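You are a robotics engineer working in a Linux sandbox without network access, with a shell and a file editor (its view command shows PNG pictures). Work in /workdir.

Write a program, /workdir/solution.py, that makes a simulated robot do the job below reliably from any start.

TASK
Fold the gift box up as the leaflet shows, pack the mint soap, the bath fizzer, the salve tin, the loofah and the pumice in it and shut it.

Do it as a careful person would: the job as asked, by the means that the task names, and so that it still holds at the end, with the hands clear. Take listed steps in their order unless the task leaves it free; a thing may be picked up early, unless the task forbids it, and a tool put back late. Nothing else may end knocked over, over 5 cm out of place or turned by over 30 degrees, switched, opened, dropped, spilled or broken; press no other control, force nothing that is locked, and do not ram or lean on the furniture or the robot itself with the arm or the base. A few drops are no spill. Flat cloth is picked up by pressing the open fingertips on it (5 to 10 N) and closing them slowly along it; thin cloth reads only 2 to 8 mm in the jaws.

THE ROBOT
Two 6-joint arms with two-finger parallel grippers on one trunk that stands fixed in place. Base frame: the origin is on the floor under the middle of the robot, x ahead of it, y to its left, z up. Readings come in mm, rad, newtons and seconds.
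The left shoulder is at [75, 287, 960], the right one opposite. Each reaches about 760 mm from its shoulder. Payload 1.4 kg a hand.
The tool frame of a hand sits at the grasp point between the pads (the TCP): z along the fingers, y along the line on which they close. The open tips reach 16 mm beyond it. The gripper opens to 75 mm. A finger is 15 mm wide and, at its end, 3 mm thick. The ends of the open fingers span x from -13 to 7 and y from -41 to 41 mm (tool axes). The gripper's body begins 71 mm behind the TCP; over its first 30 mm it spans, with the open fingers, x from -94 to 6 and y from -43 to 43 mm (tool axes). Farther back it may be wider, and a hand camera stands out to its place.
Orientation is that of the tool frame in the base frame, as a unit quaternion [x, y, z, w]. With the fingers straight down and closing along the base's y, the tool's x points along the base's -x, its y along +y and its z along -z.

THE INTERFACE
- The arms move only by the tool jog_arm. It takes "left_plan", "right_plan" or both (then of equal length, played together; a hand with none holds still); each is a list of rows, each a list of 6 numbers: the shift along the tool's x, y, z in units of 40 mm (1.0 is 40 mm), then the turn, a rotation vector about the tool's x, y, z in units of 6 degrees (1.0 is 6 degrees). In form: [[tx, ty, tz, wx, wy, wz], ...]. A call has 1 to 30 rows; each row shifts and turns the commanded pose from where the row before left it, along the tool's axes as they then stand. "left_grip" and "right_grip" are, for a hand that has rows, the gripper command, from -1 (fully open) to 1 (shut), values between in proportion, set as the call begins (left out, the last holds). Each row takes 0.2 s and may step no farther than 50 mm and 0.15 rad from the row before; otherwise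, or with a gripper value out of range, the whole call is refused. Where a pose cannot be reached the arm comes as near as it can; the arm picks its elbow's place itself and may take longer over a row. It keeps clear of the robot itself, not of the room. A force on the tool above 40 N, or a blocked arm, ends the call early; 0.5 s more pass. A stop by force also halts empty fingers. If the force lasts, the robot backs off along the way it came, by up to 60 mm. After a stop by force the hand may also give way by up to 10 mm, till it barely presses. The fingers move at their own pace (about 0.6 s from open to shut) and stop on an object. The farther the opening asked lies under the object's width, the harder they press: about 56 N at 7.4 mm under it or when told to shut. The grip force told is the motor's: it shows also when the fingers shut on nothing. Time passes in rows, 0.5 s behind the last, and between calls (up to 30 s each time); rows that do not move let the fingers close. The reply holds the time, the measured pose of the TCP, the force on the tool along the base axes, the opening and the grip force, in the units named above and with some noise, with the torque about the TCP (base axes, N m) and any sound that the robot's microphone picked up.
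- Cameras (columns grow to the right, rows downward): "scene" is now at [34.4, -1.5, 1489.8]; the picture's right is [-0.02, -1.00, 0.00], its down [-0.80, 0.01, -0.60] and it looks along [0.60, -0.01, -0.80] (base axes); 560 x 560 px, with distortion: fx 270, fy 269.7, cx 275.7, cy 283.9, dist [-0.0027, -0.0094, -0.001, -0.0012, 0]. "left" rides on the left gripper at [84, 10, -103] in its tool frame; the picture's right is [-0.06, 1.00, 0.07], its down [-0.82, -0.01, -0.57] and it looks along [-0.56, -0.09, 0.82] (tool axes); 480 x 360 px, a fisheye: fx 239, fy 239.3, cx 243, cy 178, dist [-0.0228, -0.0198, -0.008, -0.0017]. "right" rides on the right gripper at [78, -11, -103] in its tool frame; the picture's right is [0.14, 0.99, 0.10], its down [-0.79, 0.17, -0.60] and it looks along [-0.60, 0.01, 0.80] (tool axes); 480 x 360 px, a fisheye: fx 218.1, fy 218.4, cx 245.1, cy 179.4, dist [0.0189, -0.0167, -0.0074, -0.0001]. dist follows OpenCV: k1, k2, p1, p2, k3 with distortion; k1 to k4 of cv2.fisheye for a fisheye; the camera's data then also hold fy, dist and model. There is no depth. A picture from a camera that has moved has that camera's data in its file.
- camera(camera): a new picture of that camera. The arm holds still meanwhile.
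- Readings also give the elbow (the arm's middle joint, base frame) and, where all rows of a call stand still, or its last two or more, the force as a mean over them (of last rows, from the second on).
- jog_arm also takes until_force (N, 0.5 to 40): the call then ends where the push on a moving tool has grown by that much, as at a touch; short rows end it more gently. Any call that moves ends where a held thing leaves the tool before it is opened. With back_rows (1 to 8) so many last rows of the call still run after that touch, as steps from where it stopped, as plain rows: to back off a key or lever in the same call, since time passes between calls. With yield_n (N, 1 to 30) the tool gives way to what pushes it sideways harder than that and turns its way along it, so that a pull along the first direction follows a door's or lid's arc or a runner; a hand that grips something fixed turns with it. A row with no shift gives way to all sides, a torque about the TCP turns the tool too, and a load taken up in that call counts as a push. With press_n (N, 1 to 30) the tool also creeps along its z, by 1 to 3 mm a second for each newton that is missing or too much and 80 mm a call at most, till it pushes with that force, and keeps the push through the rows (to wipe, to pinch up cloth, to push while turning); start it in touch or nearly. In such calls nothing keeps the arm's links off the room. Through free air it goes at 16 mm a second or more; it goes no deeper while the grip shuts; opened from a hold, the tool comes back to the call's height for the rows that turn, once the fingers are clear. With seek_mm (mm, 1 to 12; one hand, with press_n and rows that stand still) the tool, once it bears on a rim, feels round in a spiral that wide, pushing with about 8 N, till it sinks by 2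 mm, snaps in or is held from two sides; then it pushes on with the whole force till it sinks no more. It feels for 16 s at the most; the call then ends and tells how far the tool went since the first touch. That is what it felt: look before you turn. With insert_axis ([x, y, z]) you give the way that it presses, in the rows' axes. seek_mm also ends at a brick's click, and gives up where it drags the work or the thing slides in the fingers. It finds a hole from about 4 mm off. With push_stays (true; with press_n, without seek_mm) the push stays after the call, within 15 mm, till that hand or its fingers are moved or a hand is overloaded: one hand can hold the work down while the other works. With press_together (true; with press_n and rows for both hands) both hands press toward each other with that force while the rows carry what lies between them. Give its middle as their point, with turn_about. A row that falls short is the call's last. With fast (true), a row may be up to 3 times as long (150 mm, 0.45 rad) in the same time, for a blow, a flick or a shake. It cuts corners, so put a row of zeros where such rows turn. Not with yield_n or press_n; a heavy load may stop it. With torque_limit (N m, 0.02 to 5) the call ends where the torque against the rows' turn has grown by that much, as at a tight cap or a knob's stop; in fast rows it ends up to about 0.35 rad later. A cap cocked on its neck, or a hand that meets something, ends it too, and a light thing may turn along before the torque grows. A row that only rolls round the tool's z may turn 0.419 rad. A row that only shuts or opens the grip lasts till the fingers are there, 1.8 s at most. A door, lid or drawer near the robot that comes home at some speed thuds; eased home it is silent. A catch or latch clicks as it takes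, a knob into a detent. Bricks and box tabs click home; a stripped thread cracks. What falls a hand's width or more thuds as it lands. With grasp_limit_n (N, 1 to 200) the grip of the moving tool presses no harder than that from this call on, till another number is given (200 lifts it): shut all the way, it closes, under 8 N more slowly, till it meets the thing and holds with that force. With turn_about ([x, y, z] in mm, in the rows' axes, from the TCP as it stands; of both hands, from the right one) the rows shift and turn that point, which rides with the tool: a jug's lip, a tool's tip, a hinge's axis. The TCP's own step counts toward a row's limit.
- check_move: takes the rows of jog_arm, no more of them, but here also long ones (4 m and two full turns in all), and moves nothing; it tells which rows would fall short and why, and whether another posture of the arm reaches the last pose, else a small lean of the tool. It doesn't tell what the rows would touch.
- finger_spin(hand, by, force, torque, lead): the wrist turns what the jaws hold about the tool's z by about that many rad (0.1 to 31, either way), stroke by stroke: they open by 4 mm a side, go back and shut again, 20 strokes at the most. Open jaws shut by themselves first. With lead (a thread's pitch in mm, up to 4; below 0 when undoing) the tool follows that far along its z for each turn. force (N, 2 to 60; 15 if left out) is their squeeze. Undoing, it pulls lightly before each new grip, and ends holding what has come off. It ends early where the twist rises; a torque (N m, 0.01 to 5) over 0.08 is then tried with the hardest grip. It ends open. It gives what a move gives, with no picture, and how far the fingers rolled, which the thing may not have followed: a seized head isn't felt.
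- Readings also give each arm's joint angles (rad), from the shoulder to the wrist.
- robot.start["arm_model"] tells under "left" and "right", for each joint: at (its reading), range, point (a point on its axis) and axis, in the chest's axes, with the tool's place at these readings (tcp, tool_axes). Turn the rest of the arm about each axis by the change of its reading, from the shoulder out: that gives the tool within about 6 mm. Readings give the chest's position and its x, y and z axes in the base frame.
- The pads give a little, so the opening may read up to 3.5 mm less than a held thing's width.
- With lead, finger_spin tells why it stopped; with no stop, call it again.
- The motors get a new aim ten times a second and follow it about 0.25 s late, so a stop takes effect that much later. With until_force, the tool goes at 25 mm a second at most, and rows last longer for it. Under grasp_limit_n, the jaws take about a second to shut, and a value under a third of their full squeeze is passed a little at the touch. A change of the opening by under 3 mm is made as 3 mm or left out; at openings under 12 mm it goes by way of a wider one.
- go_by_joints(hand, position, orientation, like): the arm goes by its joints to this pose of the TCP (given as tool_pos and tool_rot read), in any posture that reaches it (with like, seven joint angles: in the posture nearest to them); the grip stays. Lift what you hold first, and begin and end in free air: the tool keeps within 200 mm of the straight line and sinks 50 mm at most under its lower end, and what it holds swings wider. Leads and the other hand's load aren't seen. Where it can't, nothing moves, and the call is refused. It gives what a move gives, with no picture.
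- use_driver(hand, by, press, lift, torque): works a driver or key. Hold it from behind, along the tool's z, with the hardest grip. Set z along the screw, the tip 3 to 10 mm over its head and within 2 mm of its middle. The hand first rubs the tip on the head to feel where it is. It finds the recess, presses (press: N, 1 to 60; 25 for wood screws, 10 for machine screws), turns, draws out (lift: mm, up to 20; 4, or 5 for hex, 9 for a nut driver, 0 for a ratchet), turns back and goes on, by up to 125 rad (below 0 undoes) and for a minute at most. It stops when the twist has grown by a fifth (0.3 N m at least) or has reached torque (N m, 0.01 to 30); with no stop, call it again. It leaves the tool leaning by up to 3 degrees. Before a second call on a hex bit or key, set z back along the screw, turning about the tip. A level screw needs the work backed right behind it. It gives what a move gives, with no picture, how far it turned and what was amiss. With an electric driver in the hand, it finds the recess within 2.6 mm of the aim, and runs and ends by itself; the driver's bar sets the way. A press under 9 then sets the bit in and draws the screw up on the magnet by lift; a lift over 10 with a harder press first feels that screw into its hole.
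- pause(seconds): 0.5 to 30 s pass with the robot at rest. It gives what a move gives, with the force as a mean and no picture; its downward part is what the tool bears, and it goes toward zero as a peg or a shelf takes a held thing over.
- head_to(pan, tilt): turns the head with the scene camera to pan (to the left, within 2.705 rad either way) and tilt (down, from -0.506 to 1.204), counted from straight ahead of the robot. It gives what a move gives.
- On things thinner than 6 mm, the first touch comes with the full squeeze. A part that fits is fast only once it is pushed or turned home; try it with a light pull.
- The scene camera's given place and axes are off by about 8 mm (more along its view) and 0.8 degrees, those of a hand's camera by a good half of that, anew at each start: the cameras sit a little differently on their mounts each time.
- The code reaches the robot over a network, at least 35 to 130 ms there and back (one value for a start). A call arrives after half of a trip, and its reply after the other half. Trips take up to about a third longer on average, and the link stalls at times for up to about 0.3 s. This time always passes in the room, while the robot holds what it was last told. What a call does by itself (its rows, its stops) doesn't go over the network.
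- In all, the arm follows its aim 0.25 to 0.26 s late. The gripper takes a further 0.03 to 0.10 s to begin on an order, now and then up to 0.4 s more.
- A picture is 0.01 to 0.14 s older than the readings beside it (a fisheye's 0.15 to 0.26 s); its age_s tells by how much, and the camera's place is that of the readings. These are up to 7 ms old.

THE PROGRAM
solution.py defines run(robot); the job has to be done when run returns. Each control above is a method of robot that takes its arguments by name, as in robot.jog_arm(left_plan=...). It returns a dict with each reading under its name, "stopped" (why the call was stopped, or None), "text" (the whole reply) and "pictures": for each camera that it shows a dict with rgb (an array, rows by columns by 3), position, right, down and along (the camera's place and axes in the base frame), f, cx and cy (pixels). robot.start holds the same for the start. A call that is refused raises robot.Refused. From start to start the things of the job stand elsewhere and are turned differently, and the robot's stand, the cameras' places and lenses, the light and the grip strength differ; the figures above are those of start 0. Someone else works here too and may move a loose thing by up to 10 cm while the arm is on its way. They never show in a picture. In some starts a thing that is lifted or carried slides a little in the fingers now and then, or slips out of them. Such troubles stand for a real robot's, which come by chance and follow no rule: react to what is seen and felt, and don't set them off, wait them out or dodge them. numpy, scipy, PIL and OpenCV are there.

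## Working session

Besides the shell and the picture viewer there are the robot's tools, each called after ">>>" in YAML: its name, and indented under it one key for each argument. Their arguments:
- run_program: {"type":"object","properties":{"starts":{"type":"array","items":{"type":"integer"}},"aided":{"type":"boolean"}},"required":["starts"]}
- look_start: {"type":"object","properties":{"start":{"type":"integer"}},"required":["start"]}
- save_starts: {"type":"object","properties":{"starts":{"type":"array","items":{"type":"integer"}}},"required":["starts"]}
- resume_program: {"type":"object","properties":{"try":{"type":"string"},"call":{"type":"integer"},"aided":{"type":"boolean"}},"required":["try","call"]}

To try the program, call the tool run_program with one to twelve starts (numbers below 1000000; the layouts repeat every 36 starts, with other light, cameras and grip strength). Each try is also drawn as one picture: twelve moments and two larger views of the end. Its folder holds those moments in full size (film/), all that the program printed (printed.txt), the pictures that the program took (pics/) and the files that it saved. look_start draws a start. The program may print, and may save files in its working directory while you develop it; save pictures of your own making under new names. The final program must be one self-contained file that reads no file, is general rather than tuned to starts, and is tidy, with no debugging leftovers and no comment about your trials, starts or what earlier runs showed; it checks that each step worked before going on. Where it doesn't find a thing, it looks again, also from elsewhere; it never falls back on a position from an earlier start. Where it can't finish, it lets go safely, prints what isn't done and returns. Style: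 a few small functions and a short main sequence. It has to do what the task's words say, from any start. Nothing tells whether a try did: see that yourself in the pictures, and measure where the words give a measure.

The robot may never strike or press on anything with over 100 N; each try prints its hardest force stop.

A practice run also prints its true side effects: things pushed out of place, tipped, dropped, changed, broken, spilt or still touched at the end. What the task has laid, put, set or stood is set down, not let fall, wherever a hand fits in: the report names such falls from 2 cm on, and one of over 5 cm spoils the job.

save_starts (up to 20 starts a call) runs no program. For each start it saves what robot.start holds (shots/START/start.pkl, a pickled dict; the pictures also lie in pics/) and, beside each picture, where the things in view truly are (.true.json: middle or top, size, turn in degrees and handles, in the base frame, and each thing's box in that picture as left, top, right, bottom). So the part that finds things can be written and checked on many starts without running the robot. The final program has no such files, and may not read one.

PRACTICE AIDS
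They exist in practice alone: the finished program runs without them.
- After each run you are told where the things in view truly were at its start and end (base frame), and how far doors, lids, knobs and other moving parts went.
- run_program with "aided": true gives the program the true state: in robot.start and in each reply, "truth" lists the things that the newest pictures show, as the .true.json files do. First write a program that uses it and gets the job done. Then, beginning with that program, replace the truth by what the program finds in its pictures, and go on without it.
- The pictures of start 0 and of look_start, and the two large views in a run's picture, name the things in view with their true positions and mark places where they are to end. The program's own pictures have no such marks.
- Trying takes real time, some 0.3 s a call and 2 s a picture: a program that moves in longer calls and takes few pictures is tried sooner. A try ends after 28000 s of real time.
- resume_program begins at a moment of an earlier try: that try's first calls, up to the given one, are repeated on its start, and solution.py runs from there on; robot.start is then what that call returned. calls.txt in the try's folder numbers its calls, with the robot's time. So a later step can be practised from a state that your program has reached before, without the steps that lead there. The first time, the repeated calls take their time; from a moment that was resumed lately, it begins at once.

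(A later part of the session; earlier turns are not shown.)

```bash
cd /workdir && cat dev/kin.py dev/vis.py
```

```text
import re
from collections import Counter, namedtuple
from contextlib import suppress
from copy import deepcopy
from functools import partial
from itertools import product

import cv2
import numpy as np
from numpy.lib.stride_tricks import sliding_window_view
from scipy.ndimage import binary_fill_holes
from scipy.optimize import least_squares
from scipy.spatial.transform import Rotation as Rot

SIDE = {"left": 1.0, "right": -1.0}
OTHER = {"left": "right", "right": "left"}
JOINT_RANGE = np.array([[-2.583, 3.019], [-1.536, 2.059], [0.035, 3.054],
                        [-1.536, 1.536], [0.035, 3.107], [-2.059, 2.059]])
UPPER_ARM, FOREARM, FOREARM_BEND = 264.0, np.hypot(245, 60), np.arctan2(60, 245)
HAND_PARTS = np.array([[84, 0, -104, 30], [30, 0, -135, 22], [-44, 0, -122, 36], [-44, 0, -166, 42], [-15, 0, -30, 24],
                       [-78, 28, -88, 20], [-78, -28, -88, 20], [-10, 28, -88, 20], [-10, -28, -88, 20]], float)
BODY_CORNERS = np.array([[-94, 43, -71], [-94, -43, -71]], float)
ARM_RADII = np.r_[65, 60, 50, 45, 45, 48, 45, HAND_PARTS[:, 3]]
SHOULDER = {hand: np.array([60, 300 * side, 960]) for hand, side in SIDE.items()}
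WRIST = np.array([44.0, 0, 166.3])
STIFFNESS = np.array([80, 80, 80, 10, 10, 10]) * 1000.0
PLATE_FRONT, PLATE_TOP = 165.0, 900.0
DOWN = np.diag([-1.0, 1.0, -1.0])


def vec(*values):
    return np.array(values, float)


def unit(v):
    return np.asarray(v, float) / np.linalg.norm(v)


def sin(degrees):
    return np.sin(np.radians(degrees))


def cos(degrees):
    return np.cos(np.radians(degrees))


def turn(axis, degrees):
    """Rotation matrix about a named axis or a vector."""
    axis = np.eye(3)["xyz".index(axis)] if isinstance(axis, str) else unit(axis)
    return cv2.Rodrigues(axis * np.radians(degrees))[0]


def joints_for(hand, p, R):
    """The six joint angles that put the tool at a pose (or at each of many), or stretch the arm toward it."""
    side = SIDE[hand]
    x, y, z = np.moveaxis(p - R @ WRIST - SHOULDER[hand], -1, 0)
    azimuth = np.arctan2(y, x)
    c, s = np.cos(azimuth)[..., None], np.sin(azimuth)[..., None]
    ahead, aside = c * R[..., 0, :] + s * R[..., 1, :], c * R[..., 1, :] - s * R[..., 0, :]
    pitch = np.arctan2(-R[..., 2, 2], ahead[..., 2])
    yaw, roll = np.arcsin(np.clip(aside[..., 2], -1, 1)), np.arctan2(aside[..., 0], aside[..., 1])
    out, up = np.hypot(x, y) - 20 - 74 * np.cos(pitch), z + 74 * np.sin(pitch)
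    cosine = (out ** 2 + up ** 2 - UPPER_ARM ** 2 - FOREARM ** 2) / (2 * UPPER_ARM * FOREARM)
    bend = np.arccos(np.clip(cosine, -1, 1))
    shoulder = np.arctan2(out, up) - np.arctan2(FOREARM * np.sin(bend), UPPER_ARM + FOREARM * np.cos(bend))
    elbow = bend + FOREARM_BEND - np.maximum(cosine - 1, 0)
    return np.stack([-side * azimuth, shoulder, elbow, pitch - shoulder - elbow + np.pi / 2,
                     np.pi / 2 + side * yaw, -side * roll], -1)


def arm_balls(hand, p, R):
    """The middles of balls that cover the forearm and the hand."""
    q = np.moveaxis(joints_for(hand, p, R), -1, 0)[..., None]
    fore, pitch, swing = q[1] + q[2] - FOREARM_BEND, q[1] + q[2] + q[3] - np.pi / 2, -SIDE[hand] * q[0]
    along, motor = FOREARM * vec(0, 0.2, 0.4, 0.6, 0.8, 1, 1), vec(0, 0, 0, 0, 0, 0, 92)
    out = 20 + UPPER_ARM * np.sin(q[1]) + along * np.sin(fore) + motor * np.cos(pitch - 0.74)
    up = UPPER_ARM * np.cos(q[1]) + along * np.cos(fore) - motor * np.sin(pitch - 0.74)
    forearm = np.stack([out * np.cos(swing), out * np.sin(swing), up], -1) + SHOULDER[hand]
    return np.concatenate([forearm, HAND_PARTS[:, :3] @ np.swapaxes(R, -1, -2) + p[..., None, :]], -2)


def off_plate(hand, p, R):
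    """How far the arm's parts keep from the robot's own mounting plate."""
    balls = np.concatenate([arm_balls(hand, p, R), BODY_CORNERS @ np.swapaxes(R, -1, -2) + p[..., None, :]], -2)
    return np.maximum(balls[..., 0] - PLATE_FRONT, balls[..., 2] - PLATE_TOP) - np.r_[ARM_RADII, 10, 10]


def gap(one, other):
    """The clearance between the balls of two arms."""
    apart = np.linalg.norm(one[..., None, :] - other[..., None, :, :], axis=-1)
    return (apart - ARM_RADII[:, None] - ARM_RADII).min((-1, -2))


def pose_for(hand, q):
    """The tool's pose at six joint angles, or at each of many sets."""
    side, q = SIDE[hand], q.T
    fore, pitch, swing = q[1] + q[2] - FOREARM_BEND, q[1] + q[2] + q[3] - np.pi / 2, -side * q[0]
    out = 20 + UPPER_ARM * np.sin(q[1]) + FOREARM * np.sin(fore) + 74 * np.cos(pitch)
    up = UPPER_ARM * np.cos(q[1]) + FOREARM * np.cos(fore) - 74 * np.sin(pitch)
    R = Rot.from_euler("ZYZ", vec(swing, pitch, side * (q[4] - np.pi / 2)).T)
    R = (R * Rot.from_euler("XY", vec(-side * q[5], 0 * pitch + np.pi / 2).T)).as_matrix()
    return SHOULDER[hand] + vec(out * np.cos(swing), out * np.sin(swing), up).T + R @ WRIST, R


def flexed(hand, q, force, point=vec(0, 0, 0), torque=vec(0, 0, 0)):
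    """The joint angles to ask of the soft arm so that, held at q, a point of its tool pushes with a force."""
    (p, R), work = pose_for(hand, q), []
    for step in np.eye(6) * 1e-5:
        p1, R1 = pose_for(hand, q + step)
        swing = Rot.from_matrix(R1 @ np.swapaxes(R, -1, -2)).as_rotvec()
        work.append(((p1 - p + (R1 - R) @ point) * force + swing * torque).sum(-1))
    return q + np.transpose(work) / 1e-5 / STIFFNESS
CARD = 3.0
EDGE_NOISE = 1.5
PLATE_PIECES = vec(*[list(product((80, 163), (y, y + 40), (792, 890))) for y in range(-400, 400, 40)])
PLAY = [0.15, 0.12, 0.12, 0.3, 0.3, 0.3]


def mirrored(half):
    return list(half) + [(u, -v) for u, v in reversed(half)]


def box_panels():
    """name: (parent, a point of the hinge, its axis, outline), all on the flat blank.

    The box's frame has its origin on the table under the middle of the floor,
    u from the front wall to the lid, v to the left and w up.
    """
    panels = {
        "floor": (None, None, None, mirrored([(-76.5, 96.5), (76.5, 96.5)])),
        "front": ("floor", (-76.5, 0), (0, 1), mirrored([(-126, 98), (-76.5, 98)])),
        "top": ("front", (-126, 0), (0, 1), mirrored([(-132.5, 94.5), (-126, 94.5)])),
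        "inner": ("top", (-132.5, 0), (0, 1), mirrored(
            [(-178.6, 35), (-181.8, 37), (-181.8, 69), (-178.6, 71), (-178.6, 91), (-132.5, 94.5)])),
        "back": ("floor", (76.5, 0), (0, -1), mirrored([(76.5, 97), (126, 97)])),
        "lid": ("back", (126, 0), (0, -1), mirrored([(126, 91.5), (268.5, 91.5)])),
        "flap": ("lid", (268.5, 0), (0, -1), mirrored([(268.5, 87), (309, 75)])),
    }
    for name, s in SIDE.items():
        def on_side(points):
            return [(u, s * v) for u, v in points][::int(s)]
        panels[name + " side"] = ("floor", (0, 96.5 * s), (s, 0), on_side(
            [(-73.2, 96.5), (-73.2, 146), (73.2, 146), (73.2, 96.5)]))
        panels[name + " front ear"] = (name + " side", (-73.2, 0), (0, 1), on_side(
            [(-132, 100), (-132, 134), (-114, 144.3), (-73.2, 144.3), (-73.2, 100)]))
        panels[name + " back ear"] = (name + " side", (73.2, 0), (0, -1), on_side(
            [(73.2, 99.5), (73.2, 144), (110, 144), (128.2, 133), (128.2, 99.5)]))
        panels[name + " wing"] = ("lid", (0, 91.5 * s), (s, 0), on_side(
            [(131, 91.5), (134, 102), (142, 112), (156, 123), (177, 132.3), (246, 132.3), (262, 91.5)]))
    return panels


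PANELS = box_panels()
FOLDS = list(PANELS)[1:]


def panel_frames(folds):
    """For each panel the (R, t) that takes flat points to their places at these fold angles."""
    frames = {"floor": (np.eye(3), np.zeros(3))}
    for name, (parent, point, axis, _) in PANELS.items():
        if parent:
            R, t = frames[parent]
            hinge, own = vec(*point, CARD / 2), turn(vec(*axis, 0), folds.get(name, 0.0))
            frames[name] = (R @ own, R @ (hinge - own @ hinge) + t)
    return frames


def rim_samples(spacing=7.0):
    """Points along the panels' outlines: panel index, place and direction."""
    samples = []
    for index, (_, _, _, outline) in enumerate(PANELS.values()):
        for a, b in zip(outline, outline[1:] + outline[:1]):
            a, b = vec(*a, CARD / 2), vec(*b, CARD / 2)
            count = int(np.linalg.norm(b - a) / spacing)
            for k in range(count):
                samples.append((index, a + (b - a) * (k + 0.5) / count, unit(b - a)))
    return [np.array(column) for column in zip(*samples)]


RIM_PANEL, RIM_POINT, RIM_ALONG = rim_samples()


def disc(radius):
    return cv2.getStructuringElement(cv2.MORPH_ELLIPSE, (2 * radius + 1, 2 * radius + 1))


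def finger_edges(opening):
    """For each finger, points on its four edges in the tool's frame."""
    z = np.arange(16.0, -60, -6)
    thickness = np.interp(-z, (-16, 8, 28, 48), (3, 5.5, 14, 23))
    finger = np.concatenate([np.c_[x, opening / 2 + y, z] for x in (6 + 0 * z, z - 21) for y in (0 * z, thickness)])
    return np.array([finger, finger * (1, -1, 1)])


class View:
    """One picture with its lens; mount is the camera's given place on its hand, or else in the base frame."""

    def __init__(self, name, picture, tool=None, opening=0):
        self.name, self.lens = name, picture
        self.rgb = picture["rgb"].astype(np.float32)
        R = Rot.from_matrix(np.array([picture[k] for k in ("right", "down", "along")]).T).as_matrix()
        self.mount = (R, vec(*picture["position"]))
        solids = list((PLATE_PIECES - self.mount[1]) @ R)
        if tool:
            self.mount = (tool[1].T @ R, tool[1].T @ (self.mount[1] - tool[0]))
            self.joints = joints_for(name, *tool)
            solids += list((finger_edges(opening) - self.mount[1]) @ self.mount[0])
        hidden = np.zeros(self.rgb.shape[:2], np.uint8)
        for solid in solids:
            cv2.fillConvexPoly(hidden, cv2.convexHull(self.pixels(solid).astype(np.int32)), 1)
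        self.hidden = cv2.dilate(hidden, disc(6 if tool else 2))

    def pixels(self, X):
        """Pixels of points that are given in the camera's axes."""
        lens, d = self.lens, self.lens["dist"]
        if lens["model"] == "fisheye":
            radius = np.hypot(X[..., 0], X[..., 1]) + 1e-9
            angle = np.arctan2(radius, X[..., 2])
            t = np.minimum(angle, 1.25) ** 2
            scale = angle * (1 + t * (d[0] + t * (d[1] + t * (d[2] + t * d[3])))) / radius
            x, y = X[..., 0] * scale, X[..., 1] * scale
        else:
            depth = np.maximum(X[..., 2], 1.0)
            a, b = X[..., 0] / depth, X[..., 1] / depth
            r = np.minimum(a * a + b * b, 3.0)
            scale = 1 + r * (d[0] + r * (d[1] + r * d[4]))
            x = a * scale + 2 * d[2] * a * b + d[3] * (r + 2 * a * a)
            y = b * scale + d[2] * (r + 2 * b * b) + 2 * d[3] * a * b
        return np.stack([lens["f"] * x + lens["cx"], lens["fy"] * y + lens["cy"]], -1)


def sample(image, pixels):
    flat = pixels.reshape(len(pixels), -1, 2).astype(np.float32)
    values = cv2.remap(image, flat[..., 0], flat[..., 1], cv2.INTER_LINEAR)
    return values.reshape(pixels.shape[:-1] + image.shape[2:])


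def placed(folds, panel, points):
    frames = list(panel_frames(folds).values())
    R, t = np.array([f[0] for f in frames]), np.array([f[1] for f in frames])
    return np.einsum("nij,nj->ni", R[panel], points) + t[panel]


def silhouette(view, R, t, folds):
    """The rim points on the box's outline in a picture, where R and t take box points to the camera."""
    height, width = view.rgb.shape[:2]
    mask = np.zeros((2 * height, 2 * width), np.uint8)
    for (_, _, _, outline), (Rp, tp) in zip(PANELS.values(), panel_frames(folds).values()):
        ring = np.array([np.linspace(vec(*a, CARD / 2), vec(*b, CARD / 2), 8)
                         for a, b in zip(outline, outline[1:] + outline[:1])]).reshape(-1, 3)
        cv2.fillPoly(mask, [np.round(2 * view.pixels((ring @ Rp.T + tp) @ R.T + t)).astype(np.int32)], 255)

    middle, further = (view.pixels(placed(folds, RIM_PANEL, points) @ R.T + t) for points in (RIM_POINT, RIM_POINT + RIM_ALONG))
    length = np.linalg.norm(further - middle, axis=1, keepdims=True) + 1e-9
    normal, steps = (further - middle)[:, ::-1] * vec(1, -1) / length, vec(1.5, 3, 5)[:, None]
    ahead, behind = (sample(mask, 2 * (middle[:, None] + s * steps * normal[:, None])) > 127 for s in (1, -1))
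    normal *= np.where(ahead.all(1), -1, 1)[:, None]
    keep = (ahead.all(1) & ~behind.any(1)) | (behind.all(1) & ~ahead.any(1))
    keep &= (length[:, 0] > 0.12) & (middle > 4).all(1) & (middle < vec(width - 5, height - 5)).all(1)
    keep &= sample(view.hidden, middle[None])[0] == 0
    return RIM_PANEL[keep], RIM_POINT[keep], normal[keep]


def hue_of(colours):
    """The hue from red (0) to yellow (1), and where there is light or colour enough to tell it."""
    red, green, blue = np.moveaxis(colours, -1, 0)
    chroma = abs(red - np.minimum(green, blue))
    glare = 0.6 * np.maximum(green - 180, 0)
    return (green - blue) / (chroma + 5 + glare), (chroma > 14) | (red > 190)


def edge_offsets(view, pixels, normal, reach):
    """How far along each normal the card's edge lies in the picture, how clear it is, and whether no finger hides it.

    In light and in shade the card is less yellow than the wood, and in glare it is much bluer;
    the whole change of colour then places the edge exactly.
    """
    window = 2 * int(3 + reach / 4)
    steps = np.arange(-2 * reach - window, 2 * reach + window + 1) / 2
    across = normal[:, ::-1] * vec(1, -1)
    line = pixels[:, None] + steps[:, None] * normal[:, None]
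    colours = np.mean([sample(view.rgb, line + k * across[:, None]) for k in range(-3, 4)], 0)
    hue, lit = hue_of(colours)
    card, wood = max(np.percentile(hue[:, :window], 40), -0.05), np.percentile(hue[:, -window:], 60)
    contrast = np.interp(wood - card, (0.08, 0.36, 1.0), (0.08, 0.36, 0.66))
    cardlike = np.where(lit, np.clip(1 - (hue - card) / contrast, 0.15, 0.85), 0.5)
    before, after = (sliding_window_view(cardlike, window, 1)[:, part].mean(-1) for part in (slice(-window - 1), slice(window + 1, None)))
    score = np.minimum(before - 0.5, 0.5 - after) + (before - after) / 2
    if reach <= 5:
        blue = np.log(colours[..., 2] + 30)
        score = np.maximum(score, (blue[:, window - 4:-window - 4] - blue[:, window + 4:4 - window]).clip(max=0.3))
    best = np.argmax(score * (1 - 0.3 * (steps[window:-window] / reach) ** 2), 1)
    rows, at = np.arange(len(best)), best + window
    near = colours[rows[:, None], at[:, None] + np.arange(-5, 6)]
    change = (np.diff(near, axis=1) ** 2).sum(-1) ** 2 + 1e-6
    fine = change @ np.arange(-2.25, 2.3, 0.5) / change.sum(1)
    return steps[at] + fine, np.clip(3 * score[rows, best] - 0.5, 0, 1), lit[:, len(steps) // 2 + vec(-6, 0, 6).astype(int)].all(1)


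def fit_outline(view, model, start, reaches):
    """Fit model(z) -> (R, t, folds) to the box's outline, where z is standard normal beforehand.

    Gives z, what the picture tells about it (an information matrix) and the share of the outline that was met.
    """
    z = start.copy()
    for reach in reaches:
        panel, points, normal = silhouette(view, *model(z))
        if len(points) < 12:
            return z, None, 0.0

        def shown(values):
            R, t, folds = model(values)
            return view.pixels(placed(folds, panel, points) @ R.T + t)

        pixels = shown(z)
        offsets, clear, lit = edge_offsets(view, pixels, normal, reach)
        J = np.array([((shown(z + d) - pixels) * normal).sum(1) / 0.01 for d in 0.01 * np.eye(len(z))]).T
        change = np.zeros(len(z))
        for scale in reach * vec(1.5, 0.9, 0.6, 0.45, 0.3, 0.3):
            weight = clear / (1 + ((offsets - J @ change) / scale) ** 2) ** 2 / ((0.3 * reach) ** 2 + EDGE_NOISE ** 2)
            information = J.T @ (J * weight[:, None])
            change = np.linalg.solve(information + np.eye(len(z)), J.T @ (weight * offsets) - z)
        z = z + change
    met = (clear > 0.3) & (np.abs(offsets - J @ change) < (2.6 if view.name in SIDE else 1.6))
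    return z, information, met.sum() / max((lit | met).sum(), 0.6 * len(met), 12)


def nudged(R, t, x):
    """A frame shifted by x[:3] (mm) and turned by x[3:6] (degrees) in its own axes."""
    return R @ Rot.from_rotvec(np.radians(x[3:6])).as_matrix(), t + R @ x[:3]


def fingertip(view, guess):
    """The pixel of the point of the dark finger near a guess, or None against a dark ground."""
    grid = np.stack(np.meshgrid(np.arange(-26, 26, 0.25), np.arange(-26, 30, 0.25)), -1) + guess
    red = sample(view.rgb[..., 0], grid)
    bright, dark = np.percentile(red[:100], 30), np.percentile(red, 4)
    if bright < 2.5 * dark + 20:
        return None
    _, labels, stats, _ = cv2.connectedComponentsWithStats((red < (bright + dark) / 2).astype(np.uint8))
    finger = 1 + np.argmax(stats[1:, 4])
    top = stats[finger, 1]
    if top == 0 or top + stats[finger, 3] < len(red):
        return None
    columns = np.nonzero(labels[top:top + 8] == finger)[1]
    return vec(grid[0, columns, 0].mean(), grid[top, 0, 1])


class Belief:
    """A Kalman filter over the box's place and folds and the errors of the arms and cameras."""

    def __init__(self):
        spreads = {"box": [15, 15, 8, 3], "scene mount": [5, 5, 12, 0.7, 0.7, 0.7]}
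        for hand in SIDE:
            spreads[hand + " joints"] = [0.7, 1, 1.3, 4, 1.8, 3.2]
            spreads[hand + " play"] = PLAY
            spreads[hand + " foot"] = [2.5, 3, 2]
            spreads[hand + " mount"] = [2.6, 2.6, 7, 0.4, 0.4, 0.4]
        spreads.update({name: [0.0] for name in FOLDS})
        ends = np.cumsum([len(s) for s in spreads.values()])
        self.at = {name: np.arange(end - len(s), end) for (name, s), end in zip(spreads.items(), ends)}
        self.mean = np.zeros(ends[-1])
        self.cov = np.diag(np.concatenate(list(spreads.values())) ** 2.0)
        for hand in SIDE:
            self.tie_foot(hand)

    def tie_foot(self, hand):
        """An arm reads truest in the middle of its working space: there its shift makes up for its joints' errors."""
        middle, mix = vec(310, 245 * SIDE[hand], 840), np.eye(len(self.mean))
        moved, _ = pose_for(hand, joints_for(hand, middle, DOWN) + np.radians(np.eye(6)))
        mix[np.ix_(self.at[hand + " foot"], self.at[hand + " joints"])] = (middle - moved).T
        self.cov = mix @ self.cov @ mix.T

    def get(self, name, x=None):
        return (self.mean if x is None else x)[self.at[name]]

    def reset(self, name, value, spread):
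        at = self.at[name]
        self.mean[at], self.cov[at], self.cov[:, at] = value, 0, 0
        self.cov[at, at] = np.square(spread)

    def expect(self, folds):
        """Take the likely (angle, spread) of some panels."""
        for name, (angle, spread) in folds.items():
            self.reset(name, angle, spread)

    def loosen(self, name, spread):
        self.cov[self.at[name], self.at[name]] += np.square(spread)

    def folds(self, x=None):
        return {name: self.get(name, x)[0] for name in FOLDS}

    def box(self, x=None):
        place = self.get("box", x)
        return turn("z", place[3]), place[:3]

    def joint_error(self, hand, x=None):
        return np.radians(self.get(hand + " joints", x) + self.get(hand + " play", x))

    def tool(self, hand, q, x=None):
        """Where the tool truly is at these joint readings."""
        p, R = pose_for(hand, q + self.joint_error(hand, x))
        return p + self.get(hand + " foot", x), R

    def joints(self, hand, p, R):
        """The joint readings at which the tool truly has a pose."""
        return joints_for(hand, p - self.get(hand + " foot"), R) - self.joint_error(hand)

    def margins(self, hand, p, R):
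        """What is left at a pose to each joint's limit and to full stretch (degrees), and to the plate (mm)."""
        q = self.joints(hand, p, R)
        angles = np.concatenate([q - JOINT_RANGE[:, 0], JOINT_RANGE[:, 1] - q, q[..., 2:3] - 0.5], -1)
        return np.concatenate([np.degrees(angles), off_plate(hand, p, R)], -1)

    def slack(self, hand, p, R):
        return self.margins(hand, p, R).min(-1)

    def camera(self, view, x=None):
        """Where the camera truly was for a picture."""
        R, p = nudged(*view.mount, self.get(view.name + " mount", x))
        if view.name not in SIDE:
            return R, p
        tool_p, tool_R = self.tool(view.name, view.joints, x)
        return tool_R @ R, tool_p + tool_R @ p

    def observe(self, predict, seen, noise):
        """Take in a measurement that predict(x) foretells, unless it is far off."""
        expected = predict(self.mean)
        H = np.array([(predict(self.mean + d) - expected) / 1e-3 for d in 1e-3 * np.eye(len(self.mean))]).T
        inverse = np.linalg.inv(H @ self.cov @ H.T + noise ** 2 * np.eye(len(H)))
        if (seen - expected) @ inverse @ (seen - expected) > 25:
            return False
        gain = self.cov @ H.T @ inverse
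        self.mean, self.cov = self.mean + gain @ (seen - expected), self.cov - gain @ H @ self.cov
        return True

    def see_fingers(self, view, opening):
        """Place the hand's camera by the two fingertips in its picture."""
        tips = np.array([[6.0, s * (opening / 2 + 1.6), 16.0] for s in (-1, 1)])

        def predict(x):
            R, p = nudged(*view.mount, self.get(view.name + " mount", x))
            return view.pixels((tips - p) @ R).ravel()

        found = [fingertip(view, guess) for guess in predict(self.mean).reshape(2, 2)]
        return all(tip is not None for tip in found) and self.observe(predict, np.ravel(found), 0.8)

    def see_box(self, view, enough=0.5):
        """Match the box to a picture; tells the share of its outline that was met."""
        used = np.concatenate([at for name, at in self.at.items()
                               if name == "box" or name in FOLDS or name.startswith(view.name)])
        sizes, axes = np.linalg.eigh(self.cov[np.ix_(used, used)])
        basis = self.cov[:, used] @ axes[:, sizes > 1e-5] / np.sqrt(sizes[sizes > 1e-5])

        def model(z):
            x = self.mean + basis @ z
            (camera_R, camera_p), (box_R, box_p) = self.camera(view, x), self.box(x)
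            return camera_R.T @ box_R, camera_R.T @ (box_p - camera_p), self.folds(x)

        count = basis.shape[1]
        starts = [np.zeros(count)] * 2 + list(np.random.default_rng(0).normal(size=(8, count)))
        best = (None, None, 0.0)
        for k, start in enumerate(starts):
            fit = fit_outline(view, model, start, (20, 13, 8, 5, 3, 3) if k else (8, 5, 3, 3))
            best = fit if fit[2] > best[2] + 0.01 else best
            if best[2] > 0.95 - 0.03 * k:
                break
        z, information, share = best
        if share >= enough:
            gained = np.eye(count) - np.linalg.inv(information + np.eye(count))
            self.mean, self.cov = self.mean + basis @ z, self.cov - basis @ gained @ basis.T
        return share
```

```bash
cd /workdir && cat dev/find.py dev/rig.py
```

```text
CELL = 4.0
MAP = np.stack(np.meshgrid(np.arange(100, 920, CELL), np.arange(-560, 800, CELL), indexing="ij"), -1)
BOARD = np.array(mirrored([(-120, 85), (120, 85)]), float)


def from_above(belief, view, places, height):
    """A picture's colours at (x, y) places of a level plane."""
    R, p = belief.camera(view)
    return sample(view.rgb, view.pixels((np.insert(places, 2, height, -1) - p) @ R))


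def slopes(image, blur=1.0):
    smooth = cv2.GaussianBlur(image.astype(np.float32), (0, 0), blur)
    return np.array(np.gradient(smooth, axis=(0, 1)))


def drawn(outlines, shape, middle, heading):
    """A mask of outlines (mm) that are turned by a heading and laid about a cell."""
    mask = np.zeros(shape, np.uint8)
    for outline in outlines:
        cells = outline @ turn("z", heading)[:2, :2].T / CELL + middle
        cv2.fillPoly(mask, [np.round(16 * cells[:, ::-1]).astype(np.int32)], 1, shift=4)
    return mask


def best_match(image, outlines, headings, allowed=True):
    """The x, y and heading at which outlines best enclose something bright on the map, and how well (up to 1)."""
    seen = slopes(image)
    seen /= np.linalg.norm(seen, axis=0) + 0.01 * (image.mean() + 25)
    best = (None, -1.0)
    for heading in headings:
        shape = slopes(drawn(outlines, (181, 181), 90, heading))
        score = sum(cv2.filter2D(a, -1, b, borderType=cv2.BORDER_CONSTANT) for a, b in zip(seen, shape))
        score *= allowed / np.linalg.norm(shape, axis=0).sum()
        cell = np.unravel_index(score.argmax(), score.shape)
        if score[cell] > best[1]:
            best = (vec(*MAP[cell], heading), score[cell])
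    return best


def box_outlines(belief, view):
    """What the box's panels hide of the table from a camera, in the box's frame."""
    box_R, box_p = belief.box()
    eye = box_R.T @ (belief.camera(view)[1] - box_p)
    outlines = []
    for (_, _, _, outline), (R, t) in zip(PANELS.values(), panel_frames(belief.folds()).values()):
        rays = np.insert(vec(*outline), 2, CARD, 1) @ R.T + t - eye
        outlines.append((eye - rays * eye[2] / rays[:, 2:])[:, :2])
    return outlines


def find_box(belief, view, folds, lost):
    """Match the box with such folds to a scene picture, near its last place or else farther off.

    Gives the share of the outline that was met and the belief that goes with it.
    """
    near = deepcopy(belief)
    near.expect(folds)
    near.loosen("box", (12, 12, 0, 3))
    far, share = deepcopy(near), near.see_box(view)
    if share > 0.8:
        return share, near
    x, y, height, heading = far.get("box")
    colours, (sweep, reach) = from_above(far, view, MAP, height), (180, 450) if lost else (60, 160)
    (x, y, heading), _ = best_match(colours[..., 2] - 0.4 * colours[..., 1], box_outlines(far, view),
                                    heading + np.arange(-sweep, sweep, 3), np.linalg.norm(MAP - (x, y), axis=-1) < reach)
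    far.mean[far.at["box"]] = x, y, height, heading
    return max((share, near), (far.see_box(view) - 0.05, far), key=lambda match: match[0])


def ear_clearness(belief, view, name, angles):
    """How clearly a picture shows the cut top edge of an ear at each of some angles."""
    (camera_R, camera_p), (box_R, box_p) = belief.camera(view), belief.box()
    contrast = np.linalg.norm(slopes(np.log(view.rgb[..., 1] + 30), 0.7), axis=0).clip(max=0.12)
    edge = np.linspace((85, 144, CARD / 2), (112, 144, CARD / 2), 12) * (*np.sign(PANELS[name][3][0]), 1)
    edges = np.array([edge @ R.T + t for R, t in (panel_frames({**belief.folds(), name: angle})[name] for angle in angles)])
    return sample(contrast, view.pixels((edges @ box_R.T + box_p - camera_p) @ camera_R)).mean(1)


def ear_angle(belief, views, name, likely):
    """An ear's angle; a tucked ear is no part of the box's outline, so it is found by its own edge."""
    angles = np.arange(-24, 106, 2)
    clearness = sum(ear_clearness(belief, view, name, angles) for view in views)
    return angles[np.argmax(clearness * np.where(abs(angles - likely) < 16, 1.15, 1))]


def bare_wood(colours, box):
    """Masks of the table's bare wood and of the things on it; the wood is known by its colour round the box."""
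    near, red = cv2.dilate(box, disc(4)), colours[..., 0]
    around = (cv2.dilate(box, disc(12)) > near) & (red > 0.6 * np.median(red[box > 0]))
    warmth = cv2.GaussianBlur(np.log((red + 30) / (colours[..., 2] + 30)), (0, 0), 1)
    usual, bright = np.median(warmth[around]), np.median(red[around])
    sharp = np.linalg.norm(slopes(np.log(colours + 30), 0.8), axis=0).max(-1) > 0.05
    other = (warmth < usual - 0.05 - 0.35 * abs(usual)) | (red < 0.45 * bright) | sharp
    other = cv2.morphologyEx(other.astype(np.uint8) & (1 - near), cv2.MORPH_CLOSE, disc(4))
    _, regions, stats, _ = cv2.connectedComponentsWithStats(other)
    things = other & (stats[regions, cv2.CC_STAT_AREA] > 400)
    wood = cv2.morphologyEx((1 - things) & (red > 0.7 * bright) & (1 - near), cv2.MORPH_OPEN, disc(4))
    _, regions = cv2.connectedComponents(wood | near)
    return wood & (regions == np.median(regions[box > 0])), things


def hull(mask):
    return cv2.fillConvexPoly(0 * mask, cv2.convexHull(cv2.findNonZero(mask)), 1)


def depth_in(mask):
    return CELL * cv2.distanceTransform(mask, cv2.DIST_L2, 5)


class Table:
    """What a scene picture tells of the room round the box: the table's top, the things on it and the treats' board."""

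    def __init__(self, belief, view):
        x, y, height, heading = belief.get("box")
        colours = from_above(belief, view, MAP, height)
        box = self.mask(box_outlines(belief, view), (x, y, heading))
        wood, things = bare_wood(colours, box)
        self.board = None
        self.find_board(belief, view)
        things &= (cv2.erode(hull(wood), disc(4)) > 0) | (MAP[..., 0] > 450)
        things = binary_fill_holes(cv2.morphologyEx(things, cv2.MORPH_OPEN, disc(2))) | self.mask([BOARD], self.board)
        top = hull(wood | self.mask([vec(*PANELS["floor"][3])], (x, y, heading)))
        self.inside, self.clear = depth_in(top), depth_in(1 - things) - depth_in(things)

    def find_board(self, belief, view):
        """The board is the dark oblong under the treats, or near where it last lay."""
        level = belief.get("box")[2] + BOARD_HEIGHT
        if self.board is None:
            treats = spot_treats(belief, view, vec(420, -60, level), 380, 2)[:TREAT_COUNT]
            self.board = np.median([treat.place for treat in treats], 0)
        near = np.linalg.norm(MAP - self.board[:2], axis=-1) < 115
        self.board, _ = best_match(255 - from_above(belief, view, MAP, level)[..., 0], [BOARD], range(0, 180, 3), near)

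    @staticmethod
    def mask(outlines, place):
        return drawn(outlines, MAP.shape[:2], (vec(*place[:2]) - MAP[0, 0]) / CELL, place[2])

    @staticmethod
    def least(image, points, stations):
        """The lowest value of a map under points of the box, for each station (x, y, heading) of the box."""
        R, p = station_frames(stations, 0)
        cells = np.round(((points @ np.swapaxes(R, 1, 2) + p[:, None])[..., :2] - MAP[0, 0]) / CELL).astype(int)
        cells = np.clip(cells, 0, np.array(image.shape) - 1)
        return image[cells[..., 0], cells[..., 1]].min(1)


def station_frames(stations, height):
    R = Rot.from_rotvec(np.radians(stations[:, 2:]) * vec(0, 0, 1)).as_matrix()
    return R, np.insert(stations[:, :2], 2, height, 1)


TREAT_COUNT = 5
TREAT_HEIGHT, BOARD_HEIGHT = 22.0, 9.0
TREAT_SHAPES = [(0, size, size) for size in (41, 44, 47, 51, 55)]
TREAT_SHAPES += [(heading, *size) for heading in range(0, 180, 10) for size in ((53, 35), (58, 38), (63, 42))]


class Treat:
    """A round or oblong thing; place is the middle of its underside."""

    def __init__(self, place, heading, length, width, score=1.0):
        self.place, self.heading, self.length, self.width, self.score = vec(*place), heading, length, width, score

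    def room(self, points):
        """How far points lie beside it."""
        d = (points - self.place) @ turn("z", self.heading)
        return np.hypot(np.maximum(abs(d[..., 0]) - (self.length - self.width) / 2, 0), d[..., 1]) - self.width / 2


def edge_field(image, faint):
    """The directions of an image's edges as complex numbers of doubled angle, so that light and dark do not matter."""
    down, across = slopes(image, 0.8)
    slope = np.atleast_3d(down + 1j * across)
    return (slope ** 2).sum(-1) / ((abs(slope) ** 2).sum(-1) + faint ** 2)


def treat_outline(heading, length, width):
    angles, squareness = np.arange(0, 360, 10), 1 if length == width else 0.72
    ring = np.c_[cos(angles), sin(angles)]
    return (np.sign(ring) * abs(ring) ** squareness * (length / 2, width / 2)) @ turn("z", heading)[:2, :2].T


def rim_field(points, cell):
    """The edge field of the hull of points."""
    half = int(48 / cell)
    corners = np.round(4 * (points[:, ::-1] / cell + half) + 1.5).astype(np.int32)
    mask = cv2.fillConvexPoly(np.zeros((8 * half + 4,) * 2, np.float32), cv2.convexHull(corners), 1)
    rim = edge_field(cv2.resize(mask, None, fx=0.25, fy=0.25, interpolation=cv2.INTER_AREA), 1)
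    return rim / abs(rim).sum()


def stands_out(belief, view, treat):
    """The share of a treat's surroundings that differs from it in colour."""
    ring = treat_outline(treat.heading, treat.length, treat.width)
    inside, outside = np.log(30 + from_above(belief, view, treat.place[:2] + vec(0.6 * ring, 1.3 * ring), treat.place[2] + TREAT_HEIGHT))
    return np.mean(abs(outside - np.median(inside, 0)).max(1) > 0.1)


def spot_treats(belief, view, middle, reach, cell=1.5):
    """The treats that a picture shows within reach of a point of the level they lie on, the clearest first."""
    steps = np.arange(-reach - 44, reach + 44, cell)
    grid = np.stack(np.meshgrid(steps, steps, indexing="ij"), -1) + middle[:2]
    edges = edge_field(np.log(from_above(belief, view, grid, middle[2] + TREAT_HEIGHT / 2) + 30), 0.012 * cell)
    ray = middle - belief.camera(view)[1]
    slant, scores = -0.4 * TREAT_HEIGHT * ray[:2] / ray[2], []
    for shape in TREAT_SHAPES:
        ring = treat_outline(*shape)
        rim = (rim_field(ring + slant, cell) + rim_field(np.r_[ring + slant, ring - slant], cell)) / 2
        scores.append(cv2.filter2D(edges.real, -1, rim.real) + cv2.filter2D(edges.imag, -1, rim.imag))
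    best, shapes, treats = np.max(scores, 0), np.argmax(scores, 0), []
    best[abs(grid - middle[:2]).max(-1) > reach] = 0
    while best.max() > 0.35:
        at = np.unravel_index(best.argmax(), best.shape)
        treats.append(Treat((*grid[at], middle[2]), *TREAT_SHAPES[shapes[at]]))
        treats[-1].score = best[at] * stands_out(belief, view, treats[-1])
        best[np.linalg.norm(grid - grid[at], axis=-1) < 36] = 0
    return sorted(treats, key=lambda treat: -treat.score)


TIP = vec(0, 0, 16)
OPEN, SHUT = 75.0, 0.0
GAZES = [(0.2, 1.1), (0.7, 1.0), (-0.3, 1.0)]


def hand_turn(yaw=0.0, ahead=0.0, aside=0.0):
    """A tool orientation: fingers down, then leant ahead and to the left, then turned about the vertical."""
    return turn("z", yaw) @ turn("x", aside) @ turn("y", -ahead) @ DOWN


class Aim:
    """Where a point of the tool is to be, how the tool is turned there and the force it is to push with."""

    def __init__(self, place, R, force=(0, 0, 0), point=TIP):
        self.place, self.R, self.force, self.point = vec(*place), R, vec(*force), vec(*point)

    def within(self, R, p):
        return Aim(R @ self.place + p, R @ self.R, R @ self.force, self.point)

    def pose(self, R, p):
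        """The tool's pose for this aim in a frame, or in each of many."""
        return R @ (self.place - self.R @ self.point) + p, R @ self.R

    def shifted(self, *shift):
        return Aim(self.place + shift, self.R, self.force, self.point)

    def pressing(self, force):
        return Aim(self.place, self.R, (0, 0, -force), self.point)

    def toward(self, other, share):
        place = self.place + self.R @ (other.point - self.point)
        swing = Rot.from_rotvec(share * Rot.from_matrix(other.R @ self.R.T).as_rotvec()).as_matrix()
        return Aim(place + share * (other.place - place), swing @ self.R,
                   self.force + share * (other.force - self.force), other.point)


class Stopped(Exception):
    """A motion could not be carried through."""


class Unfinished(Exception):
    """The job cannot go on."""


class Rig:
    """The robot, moved by true places and forces."""

    def __init__(self, robot):
        self.robot, self.reading, self.belief = robot, robot.start, Belief()
        self.command, self.aim, self.asked = {}, {}, dict.fromkeys(SIDE, OPEN)
        self.trim = {hand: np.zeros(6) for hand in SIDE}
        self.heard, self.tries, self.packed = "", Counter(), []
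        self.table, self.gaze, self.doubted = None, None, False
        for hand in SIDE:
            self.take_over(hand)

    def read_pose(self, hand):
        return vec(*self.reading[hand + "_tool_pos"]), Rot.from_quat(self.reading[hand + "_tool_rot"]).as_matrix()

    def joints(self, hand):
        return joints_for(hand, *self.read_pose(hand))

    def opening(self, hand):
        return self.reading[hand + "_gripper_width"]

    def take_over(self, hand):
        """Go on from where the arm stands."""
        push = -vec(*self.reading[hand + "_ft_force"])
        loaded = np.linalg.norm(push) > 6
        self.command[hand] = self.felt_command(hand) if loaded else self.read_pose(hand)
        self.aim[hand] = Aim(*self.belief.tool(hand, self.joints(hand)), push * loaded, (0, 0, 0))

    def felt_command(self, hand):
        """The pose that the motors are pulling toward, going by their torques."""
        force, torque = (-vec(*self.reading[hand + key]) for key in ("_ft_force", "_wrist_torque"))
        return pose_for(hand, flexed(hand, self.joints(hand), force, torque=1000 * torque))

    def joints_at(self, hand, aim):
        return self.belief.joints(hand, *aim.pose(*BASE))

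    def eased(self, hand, aim):
        """The aim with its orientation changed as little as the arm needs to get there."""
        def turned(x):
            return cv2.Rodrigues(x)[0] @ aim.R

        def faults(x):
            left = self.belief.margins(hand, aim.place - turned(x) @ aim.point, turned(x))
            return np.r_[x * vec(3, 3, 2), np.minimum(left - 5, 0)]

        if not faults(np.zeros(3)).any():
            return aim
        return Aim(aim.place, turned(least_squares(faults, np.zeros(3), x_scale=0.2, max_nfev=60).x), aim.force, aim.point)

    def command_for(self, hand, aim):
        """The pose to command so that the soft arm, held at the aim, pushes with its force."""
        q = self.joints_at(hand, aim)
        if aim.force.any():
            q = flexed(hand, q, aim.force, aim.point)
        return pose_for(hand, np.clip(q + self.trim[hand], JOINT_RANGE[:, 0] + 0.03, JOINT_RANGE[:, 1] - 0.03))

    def row_to(self, hand, aim):
        (p, R), (to_p, to_R) = self.command[hand], self.command_for(hand, aim)
        shift, swing = R.T @ (to_p - p), Rot.from_matrix(R.T @ to_R).as_rotvec()
        shift, swing = shift / max(1, np.linalg.norm(shift) / 48), swing / max(1, np.linalg.norm(swing) / 0.148)
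        self.command[hand] = (p + R @ shift, R @ Rot.from_rotvec(swing).as_matrix())
        return np.r_[shift / 40, np.degrees(swing) / 6].tolist()

    def row_count(self, hand, aim, speed):
        (p, R), (to_p, to_R) = self.command[hand], self.command_for(hand, aim)
        return max(np.linalg.norm(to_p - p) / (0.2 * speed), Rot.from_matrix(R.T @ to_R).magnitude() / min(0.12, speed / 650))

    def move(self, paths, speed=150, grip=None, frame=None, **options):
        """Lead the hands through their aims (in the box's frame), in step; tells whether nothing stopped them."""
        frame = frame or self.belief.box()
        plans, stages = {hand: [] for hand in paths}, []
        for stage, aims in enumerate(zip(*paths.values())):
            goals = {hand: self.eased(hand, aim.within(*frame)) for hand, aim in zip(paths, aims)}
            count = int(max(self.row_count(hand, goal, speed) for hand, goal in goals.items())) + 1
            stages += [stage] * count
            for hand, goal in goals.items():
                plans[hand] += [self.row_to(hand, self.aim[hand].toward(goal, (k + 1) / count)) for k in range(count)]
                self.aim[hand] = goal
        for hand, opening in (grip or {}).items():
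            options.update(self.grip_order(hand, opening))
        for first in range(0, len(stages), 30):
            part = {hand + "_plan": rows[first:first + 30] for hand, rows in plans.items()}
            if not self.note(self.robot.jog_arm(**part, **options)):
                row = re.search(r"row (\d+)", self.reading["stopped"] or "")
                rest = row and {hand: aims[stages[first + int(row[1]) - 1]:] for hand, aims in paths.items()}
                return bool(rest) and self.move(rest, speed, None, frame, **options)
        return True

    def grip_order(self, hand, opening):
        self.asked[hand] = opening
        return {hand + "_grip": float(np.clip(1 - 2 * opening / OPEN, -1, 1))}

    def note(self, reading):
        """Take in a reply; tells whether the robot still holds the poses that it was sent to."""
        self.reading = reading
        self.heard += str(reading.get("heard", ""))
        lost = [hand for hand in SIDE
                if reading["stopped"] or hand + " hand out of reach" in reading["text"] or self.gave_up_push(hand)]
        for hand in lost:
            self.take_over(hand)
        harmless = any(f"({hand} hand): the held thing left" in str(reading["stopped"]) and self.asked[hand] > 10 for hand in SIDE)
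        if reading["stopped"] and not harmless:
            raise Stopped(reading["stopped"])
        return not lost

    def gave_up_push(self, hand):
        asked, felt = np.linalg.norm(self.aim[hand].force), np.linalg.norm(self.reading[hand + "_ft_force"])
        return asked > 15 and felt < 5 and np.linalg.norm(self.read_pose(hand)[0] - self.command[hand][0]) > 25

    def go(self, hand, *aims, grip=None, **options):
        return self.move({hand: aims}, grip=None if grip is None else {hand: grip}, **options)

    def travel(self, hand, aim, frame=None, **options):
        """Go to an aim through free air, turning the wrist the way that its joints allow."""
        start, goal = self.aim[hand], self.eased(hand, aim.within(*(frame or self.belief.box())))
        q, to_q = (joints_for(hand, a.place - a.R @ a.point, a.R) for a in (start, goal))
        shares = np.linspace(0, 1, int(np.abs(to_q - q).max() / 0.5) + 2)[1:-1]
        way = [Aim(start.toward(goal, k).place, pose_for(hand, q + k * (to_q - q))[1], point=goal.point) for k in shares]
        return self.go(hand, *way, goal, frame=BASE, **options)

    def park(self, hand):
        if np.linalg.norm(self.aim[hand].place - PARK[hand].place) > 5:
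            self.travel(hand, PARK[hand], BASE, speed=220)

    def stay(self, hand, **options):
        return self.go(hand, self.aim[hand], frame=BASE, **options)

    def pause(self, seconds):
        self.note(self.robot.pause(seconds=seconds))

    def grip(self, hand, opening, limit=200):
        """Set the fingers and wait for them."""
        self.note(self.robot.jog_arm(**{hand + "_plan": [[0.0] * 6]}, **self.grip_order(hand, opening), grasp_limit_n=limit))

    def check(self, hand, least, most):
        """Make sure that the fingers hold something of such a width."""
        if not least <= self.opening(hand) <= most:
            raise Stopped("the fingers missed")

    def lag(self, hand):
        """What is left of a hand's way to its aim, in the box's axes."""
        p, R = self.belief.tool(hand, self.joints(hand))
        return (self.aim[hand].place - p - R @ self.aim[hand].point) @ self.belief.box()[0]

    def arrived(self, hand, within):
        return np.linalg.norm(self.lag(hand)) < within

    def check_place(self, hand, within):
        if not self.arrived(hand, within):
            raise Stopped("something is in the way")

    def feel_floor(self, hand):
        """Learn the table's height from a fingertip that is pressing on the card."""
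        q, point = self.joints(hand), self.aim[hand].point

        def height(x):
            p, R = self.belief.tool(hand, q, x)
            return (p + R @ point - self.belief.box(x)[1])[2:]

        self.belief.loosen(hand + " foot", (0, 0, 0.7))
        if not self.belief.observe(height, CARD / 2, 1.2) and height(None)[0] < -15:
            raise Stopped("the card gave way")

    def clicked(self):
        return "click" in self.heard

    def resync(self, hand):
        """In free air: make sure that the robot's commanded pose is the one on record."""
        p, R = self.command[hand]
        try:
            self.note(self.robot.go_by_joints(hand=hand, position=p.tolist(), like=self.reading[hand + "_joint angles"],
                                              orientation=Rot.from_matrix(R).as_quat().tolist()))
        except self.robot.Refused:
            pass

    def settle(self, hand, within=1.5, keep=False):
        """Work off what friction and loads leave between a hand and its aim; with keep, later moves allow for it too."""
        for _ in range(5):
            goal, q = self.joints_at(hand, self.aim[hand]), self.joints(hand)
            if np.linalg.norm(pose_for(hand, goal)[0] - pose_for(hand, q)[0]) < within:
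                break
            self.trim[hand] = np.clip(self.trim[hand] + 0.8 * (goal - q), -0.1, 0.1)
            self.stay(hand)
        self.trim[hand] *= keep

    def picture(self, camera):
        self.pause(0.5)
        picture = self.robot.camera(camera=camera)["pictures"][camera]
        if camera not in SIDE:
            return View(camera, picture)
        view = View(camera, picture, self.read_pose(camera), self.opening(camera))
        self.belief.reset(camera + " play", 0, PLAY)
        if self.opening(camera) > 70:
            self.belief.see_fingers(view, self.opening(camera))
        return view

    def expect(self, folds):
        self.belief.expect(folds)

    def look(self, hand):
        """Place the box finely by a hand's camera; tells whether it was recognised."""
        self.belief.loosen("box", (3, 3, 0, 1))
        return self.belief.see_box(self.picture(hand), 0.58) >= 0.58

    def overview(self, outcomes=({},), lost=False):
        """Take the hands out of the way and find the box from the head, folded as one of some outcomes; gives the picture."""
        for hand in SIDE:
            self.park(hand)
        for pan, tilt in GAZES:
            if (pan, tilt) != self.gaze:
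                self.gaze = pan, tilt
                self.note(self.robot.head_to(pan=pan, tilt=tilt))
            view = self.picture("scene")
            matches = [find_box(self.belief, view, folds, lost) for folds in outcomes]
            share, belief = max(matches, key=lambda match: match[0] + 0.06 * (match is matches[0]))
            if share >= 0.5:
                self.belief = belief
                return view
            for name, angle in self.belief.folds().items():
                self.belief.loosen(name, 6 * (angle > 5))
        raise Unfinished("the box is not to be seen")

    def approach(self, hand, aim, opening=OPEN):
        """Come to where a motion begins and see from there how the box lies now."""
        self.travel(hand, aim, grip=opening, speed=220, grasp_limit_n=200)
        self.resync(hand)
        if not self.confirm(hand):
            raise Stopped("the box is not where it was")

    def confirm(self, hand):
        """Tells whether the box still lies where it did; once the head has settled a doubt, a poor picture raises none."""
        sure = self.look(hand) or self.doubted
        self.doubted |= not sure
        return sure

    def review(self, close, folds, *others):
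        """After a motion, see from the head and in a close picture how the box lies.

        folds gives the likely (angle, spread) of the panels that were worked on; others are less likely outcomes.
        """
        self.doubted = False
        far = self.overview((folds, *others))
        finer = deepcopy(self.belief)
        finer.loosen("box", (5, 5, 0, 1.5))
        finer.expect({} if others else folds)
        if finer.see_box(close) >= 0.5:
            self.belief = finer
        for name, (angle, spread) in folds.items():
            if "ear" in name and spread > 10:
                self.belief.reset(name, ear_angle(self.belief, (close, far), name, angle), 3)

    def let_go(self):
        """Open the fingers a little and draw the hands back and up."""
        for hand in SIDE:
            aim = self.aim[hand]
            self.trim[hand] *= 0
            if np.linalg.norm(aim.place - PARK[hand].place) > 60:
                self.grip(hand, self.opening(hand) + 20)
                self.go(hand, Aim(aim.place, aim.R, point=aim.point).shifted(*(vec(0, 0, 60) - 40 * aim.R[:, 2])), frame=BASE)


BASE = (np.eye(3), np.zeros(3))
PARK = {"left": Aim((250, 560, 940), DOWN), "right": Aim((280, -480, 940), DOWN)}
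```

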